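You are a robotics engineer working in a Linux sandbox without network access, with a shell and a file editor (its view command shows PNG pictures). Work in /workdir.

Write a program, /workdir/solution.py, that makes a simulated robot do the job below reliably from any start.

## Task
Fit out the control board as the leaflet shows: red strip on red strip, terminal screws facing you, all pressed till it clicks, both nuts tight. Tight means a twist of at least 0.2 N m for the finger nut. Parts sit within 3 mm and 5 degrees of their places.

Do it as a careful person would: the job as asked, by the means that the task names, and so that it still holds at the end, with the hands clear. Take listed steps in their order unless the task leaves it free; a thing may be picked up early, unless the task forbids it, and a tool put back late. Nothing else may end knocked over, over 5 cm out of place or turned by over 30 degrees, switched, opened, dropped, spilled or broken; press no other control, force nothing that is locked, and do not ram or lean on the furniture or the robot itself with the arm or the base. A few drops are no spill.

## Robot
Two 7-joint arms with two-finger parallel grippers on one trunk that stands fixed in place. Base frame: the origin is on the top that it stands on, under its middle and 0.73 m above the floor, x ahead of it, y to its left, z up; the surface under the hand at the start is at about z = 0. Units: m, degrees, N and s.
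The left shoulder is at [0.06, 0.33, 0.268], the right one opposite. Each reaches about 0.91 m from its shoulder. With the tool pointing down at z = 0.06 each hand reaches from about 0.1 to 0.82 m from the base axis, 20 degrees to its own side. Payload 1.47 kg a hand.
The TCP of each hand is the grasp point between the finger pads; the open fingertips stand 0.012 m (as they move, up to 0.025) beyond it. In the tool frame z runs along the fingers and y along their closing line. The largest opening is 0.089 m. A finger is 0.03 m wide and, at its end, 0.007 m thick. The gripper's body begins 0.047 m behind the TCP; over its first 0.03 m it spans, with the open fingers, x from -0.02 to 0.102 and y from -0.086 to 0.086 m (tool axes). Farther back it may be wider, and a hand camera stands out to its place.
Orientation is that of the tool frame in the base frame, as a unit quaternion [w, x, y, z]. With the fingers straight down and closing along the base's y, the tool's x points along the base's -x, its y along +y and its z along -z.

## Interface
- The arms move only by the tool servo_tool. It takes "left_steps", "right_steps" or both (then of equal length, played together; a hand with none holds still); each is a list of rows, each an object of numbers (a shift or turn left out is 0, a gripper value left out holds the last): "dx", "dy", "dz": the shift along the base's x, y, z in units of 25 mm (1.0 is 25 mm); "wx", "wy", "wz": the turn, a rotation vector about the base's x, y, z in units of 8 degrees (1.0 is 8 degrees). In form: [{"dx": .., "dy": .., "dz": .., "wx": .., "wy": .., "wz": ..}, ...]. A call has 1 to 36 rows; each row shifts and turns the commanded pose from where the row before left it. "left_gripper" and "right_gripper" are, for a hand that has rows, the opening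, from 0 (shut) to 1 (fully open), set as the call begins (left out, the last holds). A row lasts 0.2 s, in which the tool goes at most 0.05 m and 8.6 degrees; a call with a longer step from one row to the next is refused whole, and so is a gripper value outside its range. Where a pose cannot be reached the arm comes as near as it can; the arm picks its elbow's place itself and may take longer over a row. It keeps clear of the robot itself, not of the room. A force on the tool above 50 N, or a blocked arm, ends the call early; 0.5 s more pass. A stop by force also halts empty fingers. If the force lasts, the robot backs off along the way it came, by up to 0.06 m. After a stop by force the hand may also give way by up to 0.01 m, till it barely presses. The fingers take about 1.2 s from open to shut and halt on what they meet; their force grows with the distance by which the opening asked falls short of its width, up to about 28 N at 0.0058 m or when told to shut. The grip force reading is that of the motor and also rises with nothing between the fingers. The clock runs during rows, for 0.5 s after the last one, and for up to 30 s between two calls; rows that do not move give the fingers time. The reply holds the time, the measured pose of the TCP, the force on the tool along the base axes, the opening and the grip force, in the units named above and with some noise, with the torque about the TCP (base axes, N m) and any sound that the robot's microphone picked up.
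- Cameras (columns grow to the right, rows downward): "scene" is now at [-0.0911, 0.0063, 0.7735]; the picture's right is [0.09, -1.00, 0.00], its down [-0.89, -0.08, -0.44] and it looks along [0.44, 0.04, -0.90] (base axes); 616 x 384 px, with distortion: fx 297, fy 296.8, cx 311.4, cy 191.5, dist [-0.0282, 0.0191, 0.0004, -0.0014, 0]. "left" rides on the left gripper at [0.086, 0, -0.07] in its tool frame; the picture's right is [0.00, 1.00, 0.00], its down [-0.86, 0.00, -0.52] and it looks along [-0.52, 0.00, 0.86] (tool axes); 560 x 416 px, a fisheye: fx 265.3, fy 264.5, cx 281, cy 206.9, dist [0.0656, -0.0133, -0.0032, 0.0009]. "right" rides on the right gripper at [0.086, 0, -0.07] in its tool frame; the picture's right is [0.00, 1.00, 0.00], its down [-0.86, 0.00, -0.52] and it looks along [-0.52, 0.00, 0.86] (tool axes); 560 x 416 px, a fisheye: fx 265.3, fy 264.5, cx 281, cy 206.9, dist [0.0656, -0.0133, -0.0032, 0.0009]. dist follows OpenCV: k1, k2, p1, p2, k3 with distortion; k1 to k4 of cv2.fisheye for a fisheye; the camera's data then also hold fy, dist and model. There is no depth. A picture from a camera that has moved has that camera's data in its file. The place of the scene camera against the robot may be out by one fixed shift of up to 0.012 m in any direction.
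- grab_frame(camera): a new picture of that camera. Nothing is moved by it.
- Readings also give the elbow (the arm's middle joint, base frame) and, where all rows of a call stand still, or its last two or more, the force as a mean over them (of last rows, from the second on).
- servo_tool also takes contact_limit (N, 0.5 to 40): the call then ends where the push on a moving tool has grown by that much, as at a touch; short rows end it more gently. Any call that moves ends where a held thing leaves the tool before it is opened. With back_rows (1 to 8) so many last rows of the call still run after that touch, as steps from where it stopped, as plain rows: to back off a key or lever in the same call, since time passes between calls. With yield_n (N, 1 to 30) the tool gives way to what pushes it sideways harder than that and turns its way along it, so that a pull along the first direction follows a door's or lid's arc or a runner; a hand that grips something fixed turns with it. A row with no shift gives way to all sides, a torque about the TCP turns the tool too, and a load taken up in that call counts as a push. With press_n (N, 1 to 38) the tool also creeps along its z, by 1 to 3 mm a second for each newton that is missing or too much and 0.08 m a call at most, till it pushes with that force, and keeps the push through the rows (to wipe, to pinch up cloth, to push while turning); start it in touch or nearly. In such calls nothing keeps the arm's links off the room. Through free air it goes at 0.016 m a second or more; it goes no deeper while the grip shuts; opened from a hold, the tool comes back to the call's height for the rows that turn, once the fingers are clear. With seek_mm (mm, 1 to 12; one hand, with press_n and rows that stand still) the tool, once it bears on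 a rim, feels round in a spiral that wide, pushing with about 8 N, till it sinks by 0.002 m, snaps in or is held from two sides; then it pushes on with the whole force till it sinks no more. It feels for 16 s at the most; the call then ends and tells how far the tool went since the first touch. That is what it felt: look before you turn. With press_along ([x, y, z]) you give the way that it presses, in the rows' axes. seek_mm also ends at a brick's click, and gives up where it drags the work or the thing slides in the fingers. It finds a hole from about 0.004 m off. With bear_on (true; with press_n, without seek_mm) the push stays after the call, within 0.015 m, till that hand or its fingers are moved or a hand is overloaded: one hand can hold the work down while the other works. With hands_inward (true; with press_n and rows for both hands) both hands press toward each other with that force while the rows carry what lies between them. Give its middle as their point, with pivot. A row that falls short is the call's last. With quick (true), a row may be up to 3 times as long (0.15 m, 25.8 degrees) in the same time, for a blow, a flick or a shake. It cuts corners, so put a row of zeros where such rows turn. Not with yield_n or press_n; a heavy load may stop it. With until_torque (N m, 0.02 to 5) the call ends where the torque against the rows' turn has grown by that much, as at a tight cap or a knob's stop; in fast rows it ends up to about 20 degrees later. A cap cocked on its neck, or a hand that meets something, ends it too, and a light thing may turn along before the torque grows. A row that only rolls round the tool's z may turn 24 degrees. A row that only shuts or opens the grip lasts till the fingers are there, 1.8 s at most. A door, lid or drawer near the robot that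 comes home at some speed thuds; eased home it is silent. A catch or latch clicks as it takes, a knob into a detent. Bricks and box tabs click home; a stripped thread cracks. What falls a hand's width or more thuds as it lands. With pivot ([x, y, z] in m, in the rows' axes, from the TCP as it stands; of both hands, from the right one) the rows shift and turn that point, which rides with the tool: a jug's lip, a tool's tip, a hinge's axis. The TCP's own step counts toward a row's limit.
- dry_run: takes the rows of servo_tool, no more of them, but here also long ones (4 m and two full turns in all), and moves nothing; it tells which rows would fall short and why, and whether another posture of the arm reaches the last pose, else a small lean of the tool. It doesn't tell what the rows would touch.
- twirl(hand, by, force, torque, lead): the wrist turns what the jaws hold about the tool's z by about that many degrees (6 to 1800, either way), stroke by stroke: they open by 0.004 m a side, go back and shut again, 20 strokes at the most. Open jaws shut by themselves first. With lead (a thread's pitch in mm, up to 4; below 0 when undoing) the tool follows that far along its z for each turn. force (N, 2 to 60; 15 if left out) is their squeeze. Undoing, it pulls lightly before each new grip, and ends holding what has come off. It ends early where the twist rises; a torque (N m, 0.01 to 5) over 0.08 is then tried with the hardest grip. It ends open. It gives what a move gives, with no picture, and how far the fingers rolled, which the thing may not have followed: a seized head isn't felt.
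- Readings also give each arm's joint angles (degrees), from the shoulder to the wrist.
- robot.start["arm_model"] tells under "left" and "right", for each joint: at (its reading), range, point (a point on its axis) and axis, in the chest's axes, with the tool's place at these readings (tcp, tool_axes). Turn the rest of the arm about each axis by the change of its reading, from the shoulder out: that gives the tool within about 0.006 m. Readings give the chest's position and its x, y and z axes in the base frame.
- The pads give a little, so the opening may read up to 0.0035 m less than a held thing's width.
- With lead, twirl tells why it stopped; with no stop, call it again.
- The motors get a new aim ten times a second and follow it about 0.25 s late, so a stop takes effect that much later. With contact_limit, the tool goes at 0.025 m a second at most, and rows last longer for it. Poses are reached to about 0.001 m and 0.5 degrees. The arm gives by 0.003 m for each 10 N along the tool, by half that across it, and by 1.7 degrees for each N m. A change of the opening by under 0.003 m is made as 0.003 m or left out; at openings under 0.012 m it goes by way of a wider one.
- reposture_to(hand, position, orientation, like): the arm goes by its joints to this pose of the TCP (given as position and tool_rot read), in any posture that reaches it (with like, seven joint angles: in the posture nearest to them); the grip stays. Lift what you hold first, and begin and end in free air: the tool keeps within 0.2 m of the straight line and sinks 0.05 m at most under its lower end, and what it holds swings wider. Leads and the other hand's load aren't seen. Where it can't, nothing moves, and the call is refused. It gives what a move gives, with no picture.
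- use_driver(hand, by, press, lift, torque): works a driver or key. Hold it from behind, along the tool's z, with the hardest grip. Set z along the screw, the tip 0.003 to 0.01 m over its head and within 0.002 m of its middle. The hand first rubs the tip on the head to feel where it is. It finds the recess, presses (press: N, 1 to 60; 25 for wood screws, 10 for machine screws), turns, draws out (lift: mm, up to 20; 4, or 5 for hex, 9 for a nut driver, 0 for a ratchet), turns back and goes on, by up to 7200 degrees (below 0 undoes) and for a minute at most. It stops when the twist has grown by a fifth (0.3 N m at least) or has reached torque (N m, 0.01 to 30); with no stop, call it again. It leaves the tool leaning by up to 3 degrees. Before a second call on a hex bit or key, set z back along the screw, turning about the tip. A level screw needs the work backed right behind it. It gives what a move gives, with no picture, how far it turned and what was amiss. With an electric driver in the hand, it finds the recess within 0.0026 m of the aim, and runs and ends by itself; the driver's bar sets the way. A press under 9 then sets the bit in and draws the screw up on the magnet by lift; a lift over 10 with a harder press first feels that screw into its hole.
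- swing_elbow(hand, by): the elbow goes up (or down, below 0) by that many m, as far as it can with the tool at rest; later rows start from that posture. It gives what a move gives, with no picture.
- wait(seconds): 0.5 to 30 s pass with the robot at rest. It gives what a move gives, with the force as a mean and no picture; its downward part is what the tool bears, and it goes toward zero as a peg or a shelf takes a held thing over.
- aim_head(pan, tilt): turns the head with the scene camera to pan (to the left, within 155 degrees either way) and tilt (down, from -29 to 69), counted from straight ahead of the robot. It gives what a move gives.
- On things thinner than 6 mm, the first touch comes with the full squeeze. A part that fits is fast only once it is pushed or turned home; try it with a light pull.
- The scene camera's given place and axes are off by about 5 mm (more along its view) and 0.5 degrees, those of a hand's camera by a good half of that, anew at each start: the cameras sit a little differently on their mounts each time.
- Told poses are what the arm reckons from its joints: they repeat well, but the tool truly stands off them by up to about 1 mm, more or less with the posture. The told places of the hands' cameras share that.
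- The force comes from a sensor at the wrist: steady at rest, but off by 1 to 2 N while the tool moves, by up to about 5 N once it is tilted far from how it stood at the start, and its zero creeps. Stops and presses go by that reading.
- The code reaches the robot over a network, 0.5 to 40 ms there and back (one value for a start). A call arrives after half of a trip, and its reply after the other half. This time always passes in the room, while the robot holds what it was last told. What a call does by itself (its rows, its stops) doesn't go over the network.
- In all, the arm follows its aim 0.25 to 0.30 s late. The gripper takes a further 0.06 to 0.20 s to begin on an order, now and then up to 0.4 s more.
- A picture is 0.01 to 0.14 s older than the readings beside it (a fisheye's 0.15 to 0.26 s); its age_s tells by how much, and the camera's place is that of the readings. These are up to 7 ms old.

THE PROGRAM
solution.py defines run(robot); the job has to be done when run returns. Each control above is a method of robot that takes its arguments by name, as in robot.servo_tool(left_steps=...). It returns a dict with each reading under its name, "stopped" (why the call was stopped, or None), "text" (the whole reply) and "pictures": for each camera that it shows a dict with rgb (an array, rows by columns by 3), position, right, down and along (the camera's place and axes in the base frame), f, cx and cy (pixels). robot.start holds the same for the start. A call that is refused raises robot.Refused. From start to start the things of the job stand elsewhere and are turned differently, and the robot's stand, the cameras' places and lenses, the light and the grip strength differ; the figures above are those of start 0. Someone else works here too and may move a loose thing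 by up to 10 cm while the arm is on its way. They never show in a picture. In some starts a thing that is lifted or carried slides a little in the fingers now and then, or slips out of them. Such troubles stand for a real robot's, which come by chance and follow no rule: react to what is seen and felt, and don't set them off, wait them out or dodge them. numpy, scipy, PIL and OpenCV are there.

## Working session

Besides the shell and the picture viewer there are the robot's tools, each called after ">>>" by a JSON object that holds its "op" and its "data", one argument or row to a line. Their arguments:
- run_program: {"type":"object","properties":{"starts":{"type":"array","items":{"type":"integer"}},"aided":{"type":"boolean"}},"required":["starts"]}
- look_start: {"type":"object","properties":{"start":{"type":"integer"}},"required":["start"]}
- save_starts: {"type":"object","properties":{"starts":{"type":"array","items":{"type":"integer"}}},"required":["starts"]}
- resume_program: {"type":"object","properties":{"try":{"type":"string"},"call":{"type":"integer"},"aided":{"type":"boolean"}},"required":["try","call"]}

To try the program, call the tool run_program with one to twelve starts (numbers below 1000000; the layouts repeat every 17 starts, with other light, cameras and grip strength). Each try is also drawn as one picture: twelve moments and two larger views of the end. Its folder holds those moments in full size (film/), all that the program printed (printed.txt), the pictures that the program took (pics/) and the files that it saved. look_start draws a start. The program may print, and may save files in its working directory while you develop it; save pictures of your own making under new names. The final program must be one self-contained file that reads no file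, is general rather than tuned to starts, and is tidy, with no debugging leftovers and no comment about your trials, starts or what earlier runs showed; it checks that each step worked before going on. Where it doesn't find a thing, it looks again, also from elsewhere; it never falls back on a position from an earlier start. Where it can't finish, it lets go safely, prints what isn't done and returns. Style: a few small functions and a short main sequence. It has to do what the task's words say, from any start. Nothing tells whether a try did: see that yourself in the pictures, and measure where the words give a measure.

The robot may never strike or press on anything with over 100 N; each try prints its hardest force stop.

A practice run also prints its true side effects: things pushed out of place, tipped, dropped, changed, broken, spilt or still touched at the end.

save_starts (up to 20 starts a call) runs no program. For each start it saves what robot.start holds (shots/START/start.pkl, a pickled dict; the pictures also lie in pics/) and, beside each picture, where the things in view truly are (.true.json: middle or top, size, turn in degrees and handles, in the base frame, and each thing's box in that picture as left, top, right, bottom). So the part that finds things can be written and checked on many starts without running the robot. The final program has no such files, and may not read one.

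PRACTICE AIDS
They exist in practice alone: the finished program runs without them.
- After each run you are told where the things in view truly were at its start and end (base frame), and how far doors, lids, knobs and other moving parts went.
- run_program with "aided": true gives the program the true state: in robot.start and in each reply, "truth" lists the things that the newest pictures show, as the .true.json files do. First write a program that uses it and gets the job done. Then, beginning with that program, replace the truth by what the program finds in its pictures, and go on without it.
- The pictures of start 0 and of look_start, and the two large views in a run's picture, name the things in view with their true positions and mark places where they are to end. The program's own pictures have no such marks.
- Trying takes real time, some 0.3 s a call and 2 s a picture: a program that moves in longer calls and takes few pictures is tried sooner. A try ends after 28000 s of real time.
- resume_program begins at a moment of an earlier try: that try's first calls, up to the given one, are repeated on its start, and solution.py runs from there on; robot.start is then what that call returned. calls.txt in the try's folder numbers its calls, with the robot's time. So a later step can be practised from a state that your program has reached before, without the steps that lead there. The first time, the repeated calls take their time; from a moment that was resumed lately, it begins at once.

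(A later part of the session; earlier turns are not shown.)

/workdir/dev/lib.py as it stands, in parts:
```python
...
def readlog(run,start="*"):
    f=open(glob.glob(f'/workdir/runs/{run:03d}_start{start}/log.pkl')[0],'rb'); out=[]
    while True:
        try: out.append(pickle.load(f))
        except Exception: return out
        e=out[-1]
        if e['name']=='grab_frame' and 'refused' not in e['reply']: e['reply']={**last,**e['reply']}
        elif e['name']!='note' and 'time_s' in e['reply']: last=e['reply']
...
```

```bash
cd /workdir/runs; ls; cat 013_start0/printed.txt | cut -c1-170 | head -80; echo; cat 014_start0/printed.txt | cut -c1-170 | head -70
```

```text
002_start0
004_start0
005_start0
006_start0
007_start0
008_start12
008_start3
008_start5
009_start1
009_start10
009_start13
009_start14
009_start15
009_start2
009_start4
009_start7
009_start9
010_start0
011_start0
012_start0
013_start0
014_start0
015_start0
(0, 0)
    p5 [-0.6 -0.1  4.9 -0.3 -0.3 -0.2] [-0.6 -1.7  4.5] 326.5 
    0.8 [-0.7 -0.3  4.6 -0.3 -0.3 -0.2] [-1.  -2.   4.7] 329.2 
    1.4 [-0.7 -0.5  4.5 -0.3 -0.2 -0.2] [ 0.3 -2.   4.4] 332.0 
    2.0 [-0.8 -0.9  4.4 -0.3 -0.2 -0.2] [ 0.4 -1.8  4.5] 334.8 
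(1.5, 0)
    p5 [ 1.2 -0.5  4.5  0.   0.2 -0.1] [-1.  -0.4  5.4] 340.8 
    0.8 [ 1.2 -0.5  4.4  0.   0.2 -0.1] [-0.7  0.1  3.9] 343.6 
    1.4 [ 1.1 -0.5  4.2 -0.1  0.1  0. ] [-0.5 -0.1  4.2] 346.4 
    2.0 [ 0.8 -0.6  4.  -0.2  0.3 -0.1] [0.8 0.2 3.6] 349.1 
(0, -2)
    p5 [-0.1 -1.   4.3  0.5 -0.1 -0.2] [ 0.3 -2.1  5.1] 355.2 
    0.8 [-0.1 -1.1  4.1  0.3 -0.2  0. ] [-0.9 -1.9  4.4] 357.9 
    1.4 [-0.3 -1.   3.8  0.5 -0.1 -0.1] [ 0.8 -1.4  3.9] 360.7 
    2.0 [-0.2 -1.1  3.9  0.5 -0.1 -0.1] [ 0.5 -1.5  4. ] 363.5 
(-1, 2)
    p5 [-0.9  2.   5.6 -0.1 -0.2 -0.1] [-0.8 -1.8  4.8] 369.5 
    0.8 [-1.6  1.2  5.3 -0.1 -0.1  0. ] [-0.5  0.   4.2] 372.3 
    1.4 [-1.6  1.2  5.3 -0.1 -0.1  0. ] [-0.8 -0.3  4.4] 375.1 
    2.0 [-1.   0.2  4.  -0.3  0.   0. ] [-0.1  2.   3.8] 377.8 
(4, 4)
    p5 [ 3.1  2.8  5.5 -0.1  0.2  0. ] [ 0.7 -0.1  3.8] 383.9 
    0.8 [ 3.6  2.5  5.5 -0.1  0.   0.1] [-0.4  0.1  4.5] 386.6 
    1.4 [3.8 3.2 5.5 0.1 0.  0.1] [ 0.  -1.   5.1] 389.4 
    2.0 [ 4.   4.1 -1.3  0.  -0.3  0. ] [-0.5 -1.2  3. ] 392.2 
    y5 [-0.4 -0.4  4.5 -0.2  0.5  0. ] [0.7 0.3 3.4] 398.2 
    y8 [-0.5 -0.2  3.7 -0.3  0.5  0. ] [0.1 0.5 6.4] 400.0 
    y11 [-0.5 -0.2  3.7 -0.5  0.4  0. ] [-0.6  0.2 10. ] 401.8 
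    y14 [-0.4 -0.2  3.5 -0.2  0.5  0. ] [ 0.   0.6 12.6] 403.5 
    y17 [-0.1  0.1 -1.5 -0.2  0.3 -0.1] [ 0.7  1.1 11.3] 405.3 ['heard: snap']
    y20 [-0.1 -0.  -1.7 -0.2  0.2  0. ] [-0.3  0.  20.3] 407.1 
    y24 [-0.1 -0.  -1.8 -0.3  0.4  0. ] [ 0.4 -0.3 23. ] 408.8 
    y28 [-0.2 -0.4 -2.1 -0.6  0.6  0. ] [-1.2 -0.1 27.7] 410.6 
    open [-0.1 -0.4 -2.8 -0.6  0.5  0. ] [0.1 0.1 0.1] 412.2 

    (2, 0) y6 [ 2.2 -0.5  5.9  0.2 -0.1  0.1] [-0.5  0.5  5.5] [-0.02 -0.04 -0.01] 20.4 606.4 
    (2, 0) y16 [ 2.3 -0.4  5.7 -0.3 -0.4 -0.1] [-1.7  0.2 15.5] [ 0.02 -0.06  0.  ] 20.4 608.1 
    (2, 0) y28 [ 2.7 -0.4  5.1 -0.6 -0.9 -0.3] [-3.  -0.1 27.5] [ 0.01 -0.19 -0.02] 20.4 609.9 
    up [-3.2  6.6  8.9  0.4  0.  -0.2] [ 0.   0.1 -0.3] [-0.01  0.   -0.01] 20.4 611.9 
    (0, 2.2) y6 [ 0.   2.4  5.4 -0.3  0.7 -0.3] [0.7 0.  3.8] [-0.03  0.1   0.  ] 20.4 615.0 
    (0, 2.2) y16 [ 0.1  2.4  5.2 -0.4  0.7 -0.3] [-0.2  0.7 14.8] [-0.08  0.16  0.  ] 20.4 616.8 
    (0, 2.2) y28 [-0.1  4.6 -0.3 -0.3  0.   0.1] [ 2.9  3.4 24.5] [-0.02  0.2   0.  ] 20.7 618.7 
    up [-5.3  9.3  9.8  0.9  0.8  0.1] [-0.3  0.3 -0.4] [-0.05 -0.05 -0.01] 20.7 620.7 
    (0, 0) y6 [-0.  -0.3  4.3  0.2 -0.1 -0.3] [ 0.1 -0.2  5.8] [0.08 0.07 0.  ] 20.7 624.0 
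    (0, 0) y16 [-0.  -0.4  4.   0.5  0.4 -0.2] [ 0.6  0.6 14.7] [ 0.08  0.15 -0.02] 20.7 625.8 
    (0, 0) y28 [-0.1 -2.2 -0.7  0.3  0.2 -0.3] [ 2.  -6.  15.5] [-0.12 -0.06  0.05] 20.4 627.5 
    y1 [-0.9 -2.3 -0.9  0.7  0.8 -0.3] [ 1.4 -2.6  0.4] [-0.08  0.    0.02] 20.4 629.3 
   take 25 pillar [391. 396.  13.] left fit pitch 0
pil1 left 14.1 board [-0.144 -0.232  0.     0.     0.     0.156]
[pil1] call 32 t=659 real=85 cpu=10
    IN  [-0.1 -0.2] 0 -> [ 0.2 -0.1 34.8] [0.  0.3 0. ] [-0.07  0.    0.  ] 
    IN  [ 0.6 -0. ] 0 -> [ 0.8 -0.1 35.7] [-1.5  0.8  2.9] [0.   0.07 0.  ] 
    IN  [-0.6 -0. ] 0 -> [-0.7 -0.  34.7] [ 0.8  0.4 -0.2] [-0.01  0.08 -0.01] 
    --  [ 2.  -0.3] 0 -> [ 2.1 -0.1 36.8] [-2.2  1.   4.7] [ 0.02  0.03 -0.01] 
    IN  [-1.9 -0.1] 0 -> [-1.  -0.3 35.8] [1.2 1.4 3. ] [-0.04 -0.08  0.  ] 
    IN  [-0.3  1. ] 0 -> [ 0.2  0.9 33.6] [ 0.2  0.4 -0.2] [-0.07  0.03 -0.01] 
    IN  [ 0.2 -1.2] 0 -> [ 0.6 -0.9 35.9] [-0.5  1.8  4.6] [0.   0.01 0.  ] 
    IN  [-0.2  2. ] 0 -> [ 0.7  0.7 35.5] [-1.4 -0.5  3. ] [-0.08  0.05 -0.01] 
    --  [ 0.  -2.2] 0 -> [ 0.5 -2.7 37. ] [-1.7  1.2  6.8] [0.04 0.11 0.  ] 
    down [0.  0.  1.1 0.2 0.1 0.2] [-0.1  0.2 -0.5] [-0.03  0.   -0.01] 14.1 702.8 
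    down [ 0.3  0.  -1.4  0.2  0.1  0.2] [0.4 0.4 0.2] [-0.06  0.09 -0.01] 14.1 704.8 [" row 7 (left hand): the force on the tool changed by as much as was asked; the com
   take 73 pillar [469. 136.  13.] left fit pitch 0
pil2 left 14.1 board [-0.316  0.168  0.     0.     0.    -0.153]
[pil2] call 80 t=730 real=172 cpu=17
    down [-0.6  0.7  1.6 -0.2 -0.1  0.1] [-0.3  0.1 -0.1] [-0.02 -0.04  0.  ] 14.1 743.0 
    down [-0.5  0.4 -0.7 -0.2 -0.1  0.1] [0.1 0.2 0.4] [-0.03  0.02 -0.01] 14.1 744.8 [" row 6 (left hand): the force on the tool changed by as much as was asked; the com
   take 98 fan bridge [341. 260.   7.] right fit pitch 0
bridge right 44.0 board [-0.372  1.112  0.     0.     0.    -0.128]
[bridge] call 106 t=776 real=227 cpu=22
    IN  [-0.1  0.4] 0 -> [-0.   0.4  9.7] [ 0.4 -0.1 -0.1] [0.03 0.04 0.02] 
    --  [1.  0.4] 0 -> [ 0.6  0.  10.5] [ 0.3  0.2 -0.3] [-0.02  0.1  -0.03] 
    --  [-1.   0.2] 0 -> [-1.1  0.1 10.4] [ 0.8  0.  -0.3] [0.   0.12 0.01] 
    --  [2.1 0.2] 0 -> [ 2.3  0.2 11.9] [0.4 0.1 2.9] [-0.35  0.09  0.  ] 
    --  [-1.8  0.3] 0 -> [-1.6  0.3 10.7] [ 0.7  0.1 -0.3] [0.   0.06 0.05] 
    --  [0.3 1. ] 0 -> [ 0.5  1.1 10.8] [ 0.6  0.1 -0.5] [-0.02  0.09  0.02] 
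    --  [ 0.5 -1.1] 0 -> [ 0.4 -0.9 11.3] [ 0.6  0.1 -0.2] [0.   0.1  0.02] 
    --  [-0.4  2.2] 0 -> [-0.   2.1 11.8] [0.9 0.2 1.9] [-0.19  0.11  0.03] 
    --  [ 0.5 -2.4] 0 -> [ 1.  -2.1 11.7] [0.2 0.2 2.8] [-0.3   0.08 -0.01] 
    IN  [ 0.1 -1. ] 0.7 -> [-0.5 -1.   9.8] [-0.6  0.4 -0. ] [-0.06  0.13 -0.14] 
    IN  [-1.1  0. ] -0.7 -> [-0.7  0.3  9.6] [ 0.8 -0.8  0.1] [0.01 0.07 0.56] 
    down [ 0.8 -0.5  1.5  0.1 -0.2 -0.3] [ 0.7 -0.1 -0.2] [0.02 0.1  0.02] 44.0 826.9 
    down [ 0.3 -0.7 -0.6  0.5 -0.2 -0.4] [0.5 0.  0.6] [0.02 0.11 0.02] 44.0 828.7 ["row 6 (right hand): the force on the tool changed by as much as was asked; the comman
   take 154 finger nut [397. 344.   7.] left fit pitch 0
nut1 left 25.9 board [-1.539 -0.788  0.     0.     0.     0.629]
[nut1] call 163 t=860 real=321 cpu=31
    IN  [-0.1  0.3] 0 -> [-0.  -0.5  6.1] [-1.6 -0.3  2.5] [ 0.   -0.05 -0.02] 
    IN  [ 1.1 -0.3] 0 -> [ 0.4 -0.2  5.9] [-2.4  0.8  4.2] [-0.01  0.05 -0.01] 
    IN  [-1.2 -0.2] 0 -> [-0.3 -0.6  6.2] [2.  0.6 2.4] [ 0.   -0.05 -0.01] 
    --  [ 2.2 -0.1] 0 -> [ 0.5 -0.   6.6] [-4.8  1.4  6.2] [-0.07  0.07 -0.01] 
    --  [-2.2  0.1] 0 -> [-0.5 -0.3  6.8] [2.9 1.5 3. ] [-0.03 -0.06 -0.01] 
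    --  [0.1 1.3] 0 -> [0.3 0.4 7.3] [-3.   0.8  7.4] [ 0.04  0.14 -0.02] 
    --  [-0.1 -1.3] 0 -> [ 0.  -0.7  7.2] [-2.7  2.6  7.4] [-0.02  0.15 -0.02] 
    --  [0.3 2.1] 0 -> [0.1 0.6 7.1] [-1.4 -1.2  6.6] [-0.1   0.19 -0.02] 
    --  [-0.2 -2.6] 0 -> [ 1.1 -3.2  9.3] [-2.8  0.5 10.3] [0.01 0.1  0.  ] 
```

```bash
cd /workdir/runs; cat 012_start0/printed.txt | cut -c1-150 | head -120; cat ../dev/x3.py
```

```text
    --  [ 0.  -0.7 -0.2] -> [ 0.5 -0.1  7.3] [-0.5 -2.   8.3] []
    --  [-0.3 -0.8 -0. ] -> [1.4 0.3 6.5] [-1.  -1.6  8.5] []
    IN  [-1.1 -0.9 -0. ] -> [-0.1  0.6  2.2] [1.9 2.3 0.4] []
    --  [ 1.  -1.1 -0. ] -> [0.9 0.1 6.4] [-1.6 -1.   6.8] []
    IN  [-1.7 -1.1 -0. ] -> [-0.3  0.5  2.7] [2.2 2.3 1.2] []
    --  [ 1.9 -0.7 -0.2] -> [2.2 0.1 6.6] [-1.  -1.8  7.8] []
    --  [-2.5 -0.6 -0. ] -> [-2.3 -0.   6.9] [-1.8 -2.   8.7] []
    IN  [-0.2  0.4 -0. ] -> [-0.5  0.5  2.3] [0.6 0.6 0.1] []
    --  [-0.5 -2.  -0.2] -> [-0.  -1.8  6.4] [-2.1 -3.8  7.8] []
    IN  [ 0.   0.2 -0. ] -> [-0.1  0.3  2.8] [0.3 0.6 0. ] []
    --  [-0.6 -2.3 -0.2] -> [-0.2 -1.6  6.4] [-2.  -3.4  8.1] []
    IN  [-0.2  1.  -0. ] -> [0.2 0.8 2. ] [-0.  -1.6  0.3] []
    --  [-0.3 -2.4 -0. ] -> [ 0.2 -2.   6.4] [-2.8 -4.6 10.1] []
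    --  [ 0.1 -0.2  2.7] -> [0.3 0.7 6.1] [-2.2 -2.1  9. ] []
    --  [-0.1  0.  -6.2] -> [0.1 0.4 6.3] [-2.2 -2.3  8.7] []
    push [ 0.3  0.3  2.  -0.1  0.2 -0.4] [-1.1 -0.4  6.6] 10.0 [] []
    push [ 0.3  0.4  2.   0.1  0.2 -0.3] [-2.  -0.6  9.6] 10.0 [] []
    push [ 0.3  0.6  1.9  0.1  0.2 -0.3] [-3.2 -2.2 13.2] 10.0 [] []
    push [ 0.3  0.8  1.8  0.1  0.2 -0.4] [-4.5 -4.2 16.9] 10.0 [] []
    push [ 0.4  0.9  1.7 -0.1  0.2 -0.4] [-5.7 -6.1 20.5] 10.0 [] []
    push [ 0.3  0.6  0.6  0.1  0.2 -0.4] [-6.6 -7.4 22.8] 10.0 ['heard: snap'] []
    push [ 0.3  0.7  0.5  0.1  0.2 -0.4] [-7.9 -9.2 26.5] 10.0 [] []
    push [ 0.4  0.7 -0.3  0.1  0.2 -0.4] [ -8.8 -10.8  29.2] 10.0 [] []
    push [ 0.7  0.8 -0.9  0.1 -0.  -0.4] [ -8.3 -11.6  31. ] 10.0 [] []
    relaxed [ 0.6  0.6 -1.  -0.1  0.1 -0.3] [-0.3  0.9  2.9]
   take 68 20 A fuse [219. -92.   2.] left pass pitch 0
   gauge 80 left [-0.1 -0.  -0.6 -1.4  3.2 -0.7]
   gauge 87 right [-0.5 -0.   0.3 -0.  -0.7 -0. ]
board [ 0.542 -0.666  0.     0.     0.    -0.106]
   gauge 91 right [ -1.3  -0.    0.   -0.  -15.2  -0. ]
[fuse] call 91 t=322 real=191 cpu=9
    --  [0.1 0.4 0.3] -> [-0.4  0.4  4.7] [-0.7 -2.   4.9] []
    --  [0.7 0.4 0.3] -> [0.5 0.3 4.6] [-0.6 -1.7  4.8] []
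    --  [-0.7  0.3  0.3] -> [-1.2  0.3  4.6] [-0.6 -1.6  4.8] []
    --  [1.1 0.3 0.3] -> [0.5 0.5 4.8] [-0.6 -2.   5. ] []
    --  [-1.3  0.4  0.3] -> [-1.4  0.2  5. ] [-1.1 -1.5  4.5] []
    --  [1.7 0.3 0.3] -> [1.4 0.1 4.9] [-0.4 -1.8  4.9] []
    --  [-2.3 -0.1  0.3] -> [-3.  -0.8  5.5] [-1.  -0.8  5.4] []
    --  [-0.6  0.9  0.3] -> [-1.   0.6  5.2] [ 0.6 -1.1  3.5] []
    --  [-0.9 -0.4 -0.1] -> [-0.8 -0.1  4.9] [-0.2 -3.2  4.4] []
    --  [-0.1  0.8 -0.1] -> [-0.6  0.5  4.8] [-0.   0.7  3.8] []
    --  [ 0.1 -1.3  0.3] -> [-0.8 -2.7  5.4] [-1.  -2.   7.6] []
    IN  [-0.1  1.5  0.3] -> [-0.5  0.4  4.3] [-0.6 -0.   4.3] []
    --  [ 0.4 -2.2  0.4] -> [-0.1 -3.   5.1] [-0.5 -1.8  6. ] []
    IN  [0.1 0.  2.9] -> [-0.2 -0.1  4.2] [-0.4 -2.   4.4] []
    IN  [-0.7 -0.  -5.7] -> [ 0.1 -0.1  4.3] [-0.6 -1.7  4.6] []
    push [-0.6 -0.   3.7  0.1 -0.3 -0.1] [-1.6 -3.3  8.1] 5.2 [] []
    push [-0.6 -1.   3.4  0.1 -0.3  0. ] [-2.8 -4.5 12.3] 5.2 [] []
    push [-0.4 -1.7  3.2  0.  -0.3  0. ] [-3.7 -4.7 15.6] 5.2 [] []
    push [-0.1 -2.4  1.3 -0.2 -0.3  0. ] [-4.5 -4.7 17. ] 5.2 [] []
    push [-0.1 -2.4  1.2 -0.1 -0.2  0. ] [-5.  -5.9 19.5] 5.2 [] []
    push [-0.4 -1.4 -2.5 -0.1 -0.2  0. ] [-4.2 -6.2 18. ] 5.2 ['heard: snap'] []
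    push [-0.3 -1.4 -2.5  0.  -0.3  0. ] [-5.9 -9.1 23.4] 5.2 [] []
    push [-0.4 -1.6 -2.6  0.  -0.3  0. ] [ -7.  -10.7  27.5] 5.2 [] []
    push [-0.5 -1.9 -2.8 -0.1 -0.3  0. ] [ -7.6 -10.8  30.6] 5.2 [] []
    relaxed [-0.5 -0.9 -2.6  0.1 -0.3 -0.1] [-0.9 -3.4  4.4]
   take 157 terminal block [437.  67.   6.] right pass pitch 0
   gauge 168 right [-0.4  1.1 -0.4 -1.5 -0.6 -1. ]
   gauge 175 left [ 0.4  0.  -0.3 -0.   1.5  0. ]
board [-0.48   1.296  0.     0.     0.    -0.414]
   gauge 180 left [-0.2 -0.   0.1 -0.   0.2  0. ]
[term] call 180 t=456 real=350 cpu=16
    --  [ 0.3 -0.2  0.3] -> [ 0.5 -0.3  6.9] [0.2 1.4 5.8] []
    --  [ 0.8  0.  -0. ] -> [1.2 0.1 6.2] [-1.   2.3  4.6] []
    IN  [-0.1  0.4 -0. ] -> [0.3 0.3 4.3] [2.  1.1 1.1] []
    --  [ 1.5  0.4 -0. ] -> [ 1.6 -0.   7. ] [-2.1  2.8  7.4] []
    --  [-0.6  0.5 -0. ] -> [-0.6 -0.5  6.9] [-0.2  1.8  5.9] []
    --  [ 2.3  0.  -0. ] -> [ 2.8 -0.6  7.6] [-2.2  0.9  6.5] []
    --  [-2.  0. -0.] -> [-1.5 -0.7  7.5] [-1.6  2.   7.1] []
    IN  [-0.3  0.6 -0. ] -> [0.3 0.7 3.8] [ 0.6 -0.  -0.2] []
    --  [-0.  -0.3 -0. ] -> [ 0.1 -0.4  7. ] [-2.5  3.   7.1] []
    IN  [ 0.2  1.6 -0. ] -> [0.1 0.9 5.1] [-0.  -1.3 -0.2] []
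    --  [ 0.2 -0.7 -0. ] -> [ 0.4 -1.   7.4] [-2.4  3.1  7.6] []
    IN  [ 0.4  2.2 -0. ] -> [0.5 1.  5.8] [ 0.3 -1.8  1.4] []
    --  [-0.5 -2.2 -0. ] -> [ 0.4 -3.2  7.3] [-2.6  1.7  8.5] []
    --  [-0.4 -0.   2.9] -> [-0.4 -0.2  6.9] [-2.8  3.7  9.9] []
    --  [-0.  -0.2 -5.9] -> [ 0.  -0.1  6.7] [-2.6  4.  10.1] []
    push [ 0.1  0.4  0.8  0.4  0.1 -0. ] [0.3 3.3 1.4] 12.6 [] []
    push [ 0.2  0.4  0.7  0.4  0.1 -0. ] [-0.9  4.8  5.8] 12.6 [] []
    push [ 0.4  0.3  0.6  0.5 -0.  -0. ] [-2.3  6.8 10.9] 12.6 [] []
    push [ 0.2  0.9 -0.7  0.3 -0.   0.1] [-2.2  8.4 14.7] 12.6 ['heard: snap'] []
    push [ 0.3  0.9 -0.7  0.2  0.1 -0. ] [-4.7  9.5 19. ] 12.6 [] []
    push [ 0.2  0.9 -0.7  0.2  0.2 -0. ] [-6.1 11.5 24.2] 12.6 [] []
    push [ 0.2  1.  -0.8  0.3 -0.  -0. ] [-5.6 13.3 28.4] 12.6 [] []
    push [ 0.2  0.8 -1.3  0.2  0.1 -0. ] [-7.  14.4 32.6] 12.6 [] []
    relaxed [ 0.1  0.7 -1.3 -0.  -0.  -0. ] [-0.4  2.   3. ]
   take 247 radio module [493.  86.   7.] left move pitch 40
   take 265 radio module [ 279. -105.    7.] left fit pitch 0
board [ 0.3   -0.225  0.     0.     0.    -0.009]
   gauge 273 left [ -1.   -0.   -0.2   0.  -14.3   0. ]
[radio] call 273 t=606 real=533 cpu=30
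    --  [-0.5 -0.2  0.1] -> [ 0.2 -0.   4.7] [-2.   3.1  8.7] []
    --  [0.1 0.1 0.1] -> [ 0.4 -0.   5. ] [-2.9  3.3  9.8] []
    --  [-0.4 -0.1  0.1] -> [-0.  -0.   4.8] [-0.5  2.7  8.2] []
    --  [1.4 0.1 0.1] -> [ 1.3 -0.1  5.8] [-3.1  3.5  9.8] []
    --  [-1.   0.   0.1] -> [-0.7 -0.   5.1] [-0.4  2.6  6.4] []
    --  [1.6 0.1 0.1] -> [ 1.9 -0.3  5.9] [-3.3  1.7  9.1] []
    --  [-2.1  0.2  0.1] -> [-2.1  0.   6.3] [-2.6  3.6  9.7] []
    --  [0.6 0.8 0.1] -> [ 0.6 -0.1  5.1] [-0.2 -0.7  6.2] []
    --  [-0.6 -1.   0.1] -> [ 0.1 -0.2  4.9] [-1.5  4.3  7.6] []
    --  [0.4 1.4 0.1] -> [0.4 0.3 5.2] [ 0.1 -0.9  5. ] []
    --  [-0.2 -1.1  0.1] -> [ 0.5 -0.1  5.2] [-1.2  4.2  6.8] []
    --  [-0.2  1.7  0.1] -> [0.2 2.1 6.3] [-2.8  3.8  9.8] []
    --  [-0.3 -2.   0.1] -> [ 0.2 -2.5  5.6] [-2.2  2.2  8.4] []
    --  [0.2 0.1 2.9] -> [ 0.6 -0.2  5.6] [-1.5  2.5  6.4] []
    --  [ 0.1 -0.2 -5.9] -> [ 0.6 -0.3  6.2] [-0.3  2.9  6.5] []
    push [ 0.8 -0.   5.4  0.3 -0.2 -0. ] [-4.   5.8 16.3] 20.4 [] []
    push [ 0.5 -0.1  4.8  0.4  0.  -0.2] [-7.   7.4 21.3] 20.4 [] []
    push [ 0.5 -0.1  4.5  0.4 -0.1 -0.2] [-7.9  8.2 24.2] 20.4 [] []
    push [ 0.4 -0.1 -0.6  0.5  0.2  0.1] [-5.6  6.8 17. ] 20.4 ['heard: snap'] []
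    push [ 0.3 -0.1 -0.7  0.5  0.4  0.1] [-7.1  8.7 22. ] 20.4 [] []
    push [ 0.4 -0.1 -1.   0.5  0.4  0.1] [-8.4 10.2 26.6] 20.4 [] []
    push [ 0.5 -0.1 -1.   0.5  0.4  0.1] [-10.   12.3  32. ] 20.4 [] []
    relaxed [ 0.4 -0.  -0.9  0.3  0.1  0.1] [-1.6  0.3  2.2]
def extra(r):
    return [l[-60:] for l in r['text'].split('\n') if not l.startswith(('left', 'right', 'chest', 'head', 'time_s'))] or ''
def show(arm, seat, tag):
    print('   ', tag, offset(seat, arm.held.pose).round(1), arm.reading('ft_force').round(1), round(arm.link.readings['time_s'], 1), extra(arm.link.readings), flush=True)
def wig(bench, arm, seat, top, offs):
    kind, grip = arm.load
    for off in offs:
        goal = seat @ nudge(np.array([off[0], off[1], 0, 0, 0, 0], float)) @ inv(grip)
        arm.glide(shift(z=(top + 4) * MM) @ goal, step=0.005); arm.glide(shift(z=(top + 1.5) * MM) @ goal, step=0.005); print(off)
        arm.servo([{}] * 6, press_n=5); show(arm, seat, 'p5')
        at = np.zeros(2)
        for r in (0.8, 1.4, 2.0):
            rows = []
            for a in [*np.arange(9) * np.pi / 4, None]:
                to = r * np.array([np.cos(a), np.sin(a)]) if a is not None else np.zeros(2); d = (to - at) / 25; at = to; rows.append(dict(dx=d[0], dy=d[1]))
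            arm.servo(rows + [{}], press_n=5); show(arm, seat, r)
        arm.aim = arm.tool; arm.move(shift(z=0.014) @ arm.tool, 0.004, 2); arm.aim = arm.tool
def run(robot):
    robot = Recorder(robot); bench = Bench(robot)
    label, place, top = LABEL
    restore(bench, '/workdir/runs/012_start0', label)
    arm = [a for a in bench.arms if a.load][0]; kind, grip = arm.load
    socket = shift(*np.array(place) * MM); socket = socket @ seatings(arm, kind, grip, bench.board @ socket)[0][1]; seat = bench.board @ socket
    wig(bench, arm, seat, top, [(0, 0), (1.5, 0), (0, -2), (-1, 2), (4, 4)])
    arm.glide(shift(z=(top + 4) * MM) @ seat @ inv(grip), step=0.005); arm.glide(shift(z=(top + 1.5) * MM) @ seat @ inv(grip), step=0.005)
    for f in (5, 8, 11, 14, 17, 20, 24, 28):
        arm.servo([{}] * 6, press_n=f, yield_n=1); show(arm, seat, f'y{f}')
    arm.aim = arm.tool; arm.set_opening(arm.opening + .01); show(arm, seat, 'open'); arm.move(shift(z=0.04) @ arm.tool, 0.01, 2); arm.look()
```

```bash
cd /workdir/runs; cat 015_start0/printed.txt | cut -c1-900; ls 015_start0; cd ../dev; python - <<'E'
from lib import *
log=readlog(15,0)
for e in log:
    r=e.get('reply',{})
    for t in r.get('truth') or []:
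        if 'board' in t['name'] and e['name'] in('grab_frame','start'): print(e['n'],t)
E
```

```text
    over [-0.5 -0.   9.6] [-0.3  0.2 -0.2] [-0.03 -0.03  0.  ] 25.9 862.0 -65.3 ["left joints allow a turn about the tool's z of: [110.0, -240.0]"]
    p4 [-0.3 -0.8  6.1] [-0.3  1.   4. ] [-0.03 -0.02 -0.02] 25.9 863.8 -65.1 ["left joints allow a turn about the tool's z of: [110.0, -240.0]"]
    turn [-0.5 -0.3  5.5] [-0.4 -4.3  3.3] [-0.02 -0.02  0.02] 25.9 866.0 -175.9 ['left hand out of reach, approached as far as the arm can: row 8 (row 8: joint 7 at its end (1 is at the shoulder); short by 0.0 m and 13.0 degrees)', "left joints allow a turn about the tool's z of: [0.0, -350.0]"]
    p1 [-0.4 -0.4  5.5] [ 3.3 -0.4 -0.4] [-0.04 -0.15 -0.01] 25.9 867.3 -175.7 ["left joints allow a turn about the tool's z of: [0.0, -350.0]"]
    twirl [-0.1 -0.2  4.1] [-0.2  0.4 -0.4] [-0.07 -0.02 -0.01] 38.9 926.5 4.0 ['fingers rolled: 720.0', 'strokes: 6']
['stopped', 'text', 'time_s', 'chest position', 'chest axes', 'head pan, tilt', 'fingers rolled', 'strokes', 'truth', 'pictures'] []
[{'name': 'bridge pillar', 'centre': [0.374, 0.166, 0.027], 'size': [0.014, 0.014, 0.026], 'yaw': -10.0, 'tilt': 0, 'foot_top_z': [0.014, 0.04]}, {'name': 'bridge pillar', 'centre': [0.374, -0.026, 0.027], 'size': [0.014, 0.014, 0.026], 'yaw': -18.0, 'tilt': 0, 'foot_top_z': [0.014, 0.04]}, {'name': 'fan bridge', 'centre': [0.374, 0.071, 0.047], 'size': [0.212, 0.044, 0.014], 'yaw': 90.0, 'tilt': 0, 'foot_top_z': [0.04, 0.054]}]
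    twirl [-0.2  0.   2.6] [ 0.   0.1 -0.1] [-0.02 -0.01 -0.01] 38.9 977.5 5.6 ['fingers rolled: 720.0', 'strokes: 6']
['stopped', 'text', 'time_s', 'chest position', 'chest axes', 'head pan, tilt', 'fingers rolled', 'strokes', 'truth', 'pictures'] []
[{'name': 'bridge pillar', 'centre': [0.374, 0.166, 0.027], 'size': [0.014, 0.014, 0.026], 'yaw': -10.0, 'tilt': 0, 'foot_top_z': [0.014, 0.04]}, {'name': 'bridge pillar', 'centre': [0.374, -0.026, 0.027], 'size': [0.014, 0.014, 0.026], 'yaw': -18.0, 'tilt': 0, 'foot_top_z': [0.014, 0.04]}, {'name': 'fan bridge', 'centre': [0.374, 0.071, 0.047], 'size': [0.212, 0.044, 0.014], 'yaw': 90.0, 'tilt': 0, 'foot_top_z': [0.04, 0.054]}, {'name': 'finger nut', 'centre': [0.374, 0.166, 0.052], 'size': [0.026, 0.026, 0.013], 'yaw': -151.0, 'tilt': 0, 'foot_top_z': [0.046, 0.059]}]
    twirl [ 0.7 -0.2  0.5] [-0.3 -0.1 -0.4] [ 0.   -0.05 -0.01] 38.9 1037.1 11.4 ['fingers rolled: 624.0', 'strokes: 7', 'stopped: the twist at the wrist rose to the torque asked for']
['stopped', 'text', 'time_s', 'chest position', 'chest axes', 'head pan, tilt', 'fingers rolled', 'strokes', 'truth', 'pictures'] [{'name': 'finger nut', 'centre': [0.374, 0.166, 0.05], 'size': [0.026, 0.026, 0.013], 'yaw': -63.0, 'tilt': 0, 'foot_top_z': [0.044, 0.057]}]
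[{'name': 'bridge pillar', 'centre': [0.374, 0.166, 0.027], 'size': [0.014, 0.014, 0.026], 'yaw': -10.0, 'tilt': 0, 'foot_top_z': [0.014, 0.04]}, {'name': 'bridge pillar', 'centre': [0.374, -0.026, 0.027], 'size': [0.014, 0.014, 0.026], 'yaw': -18.0, 'tilt': 0, 'foot_top_z': [0.014, 0.04]}, {'name': 'fan bridge', 'centre': [0.374, 0.071, 0.047], 'size': [0.212, 0.044, 0.014], 'yaw': 90.0, 'tilt': 0, 'foot_top_z': [0.04, 0.054]}, {'name': 'finger nut', 'centre': [0.374, 0.166, 0.05], 'size': [0.026, 0.026, 0.013], 'yaw': -63.0, 'tilt': 0, 'foot_top_z': [0.044, 0.057]}]
calls.txt
film
film.png
log.pkl
pics
printed.txt
solution.py
```

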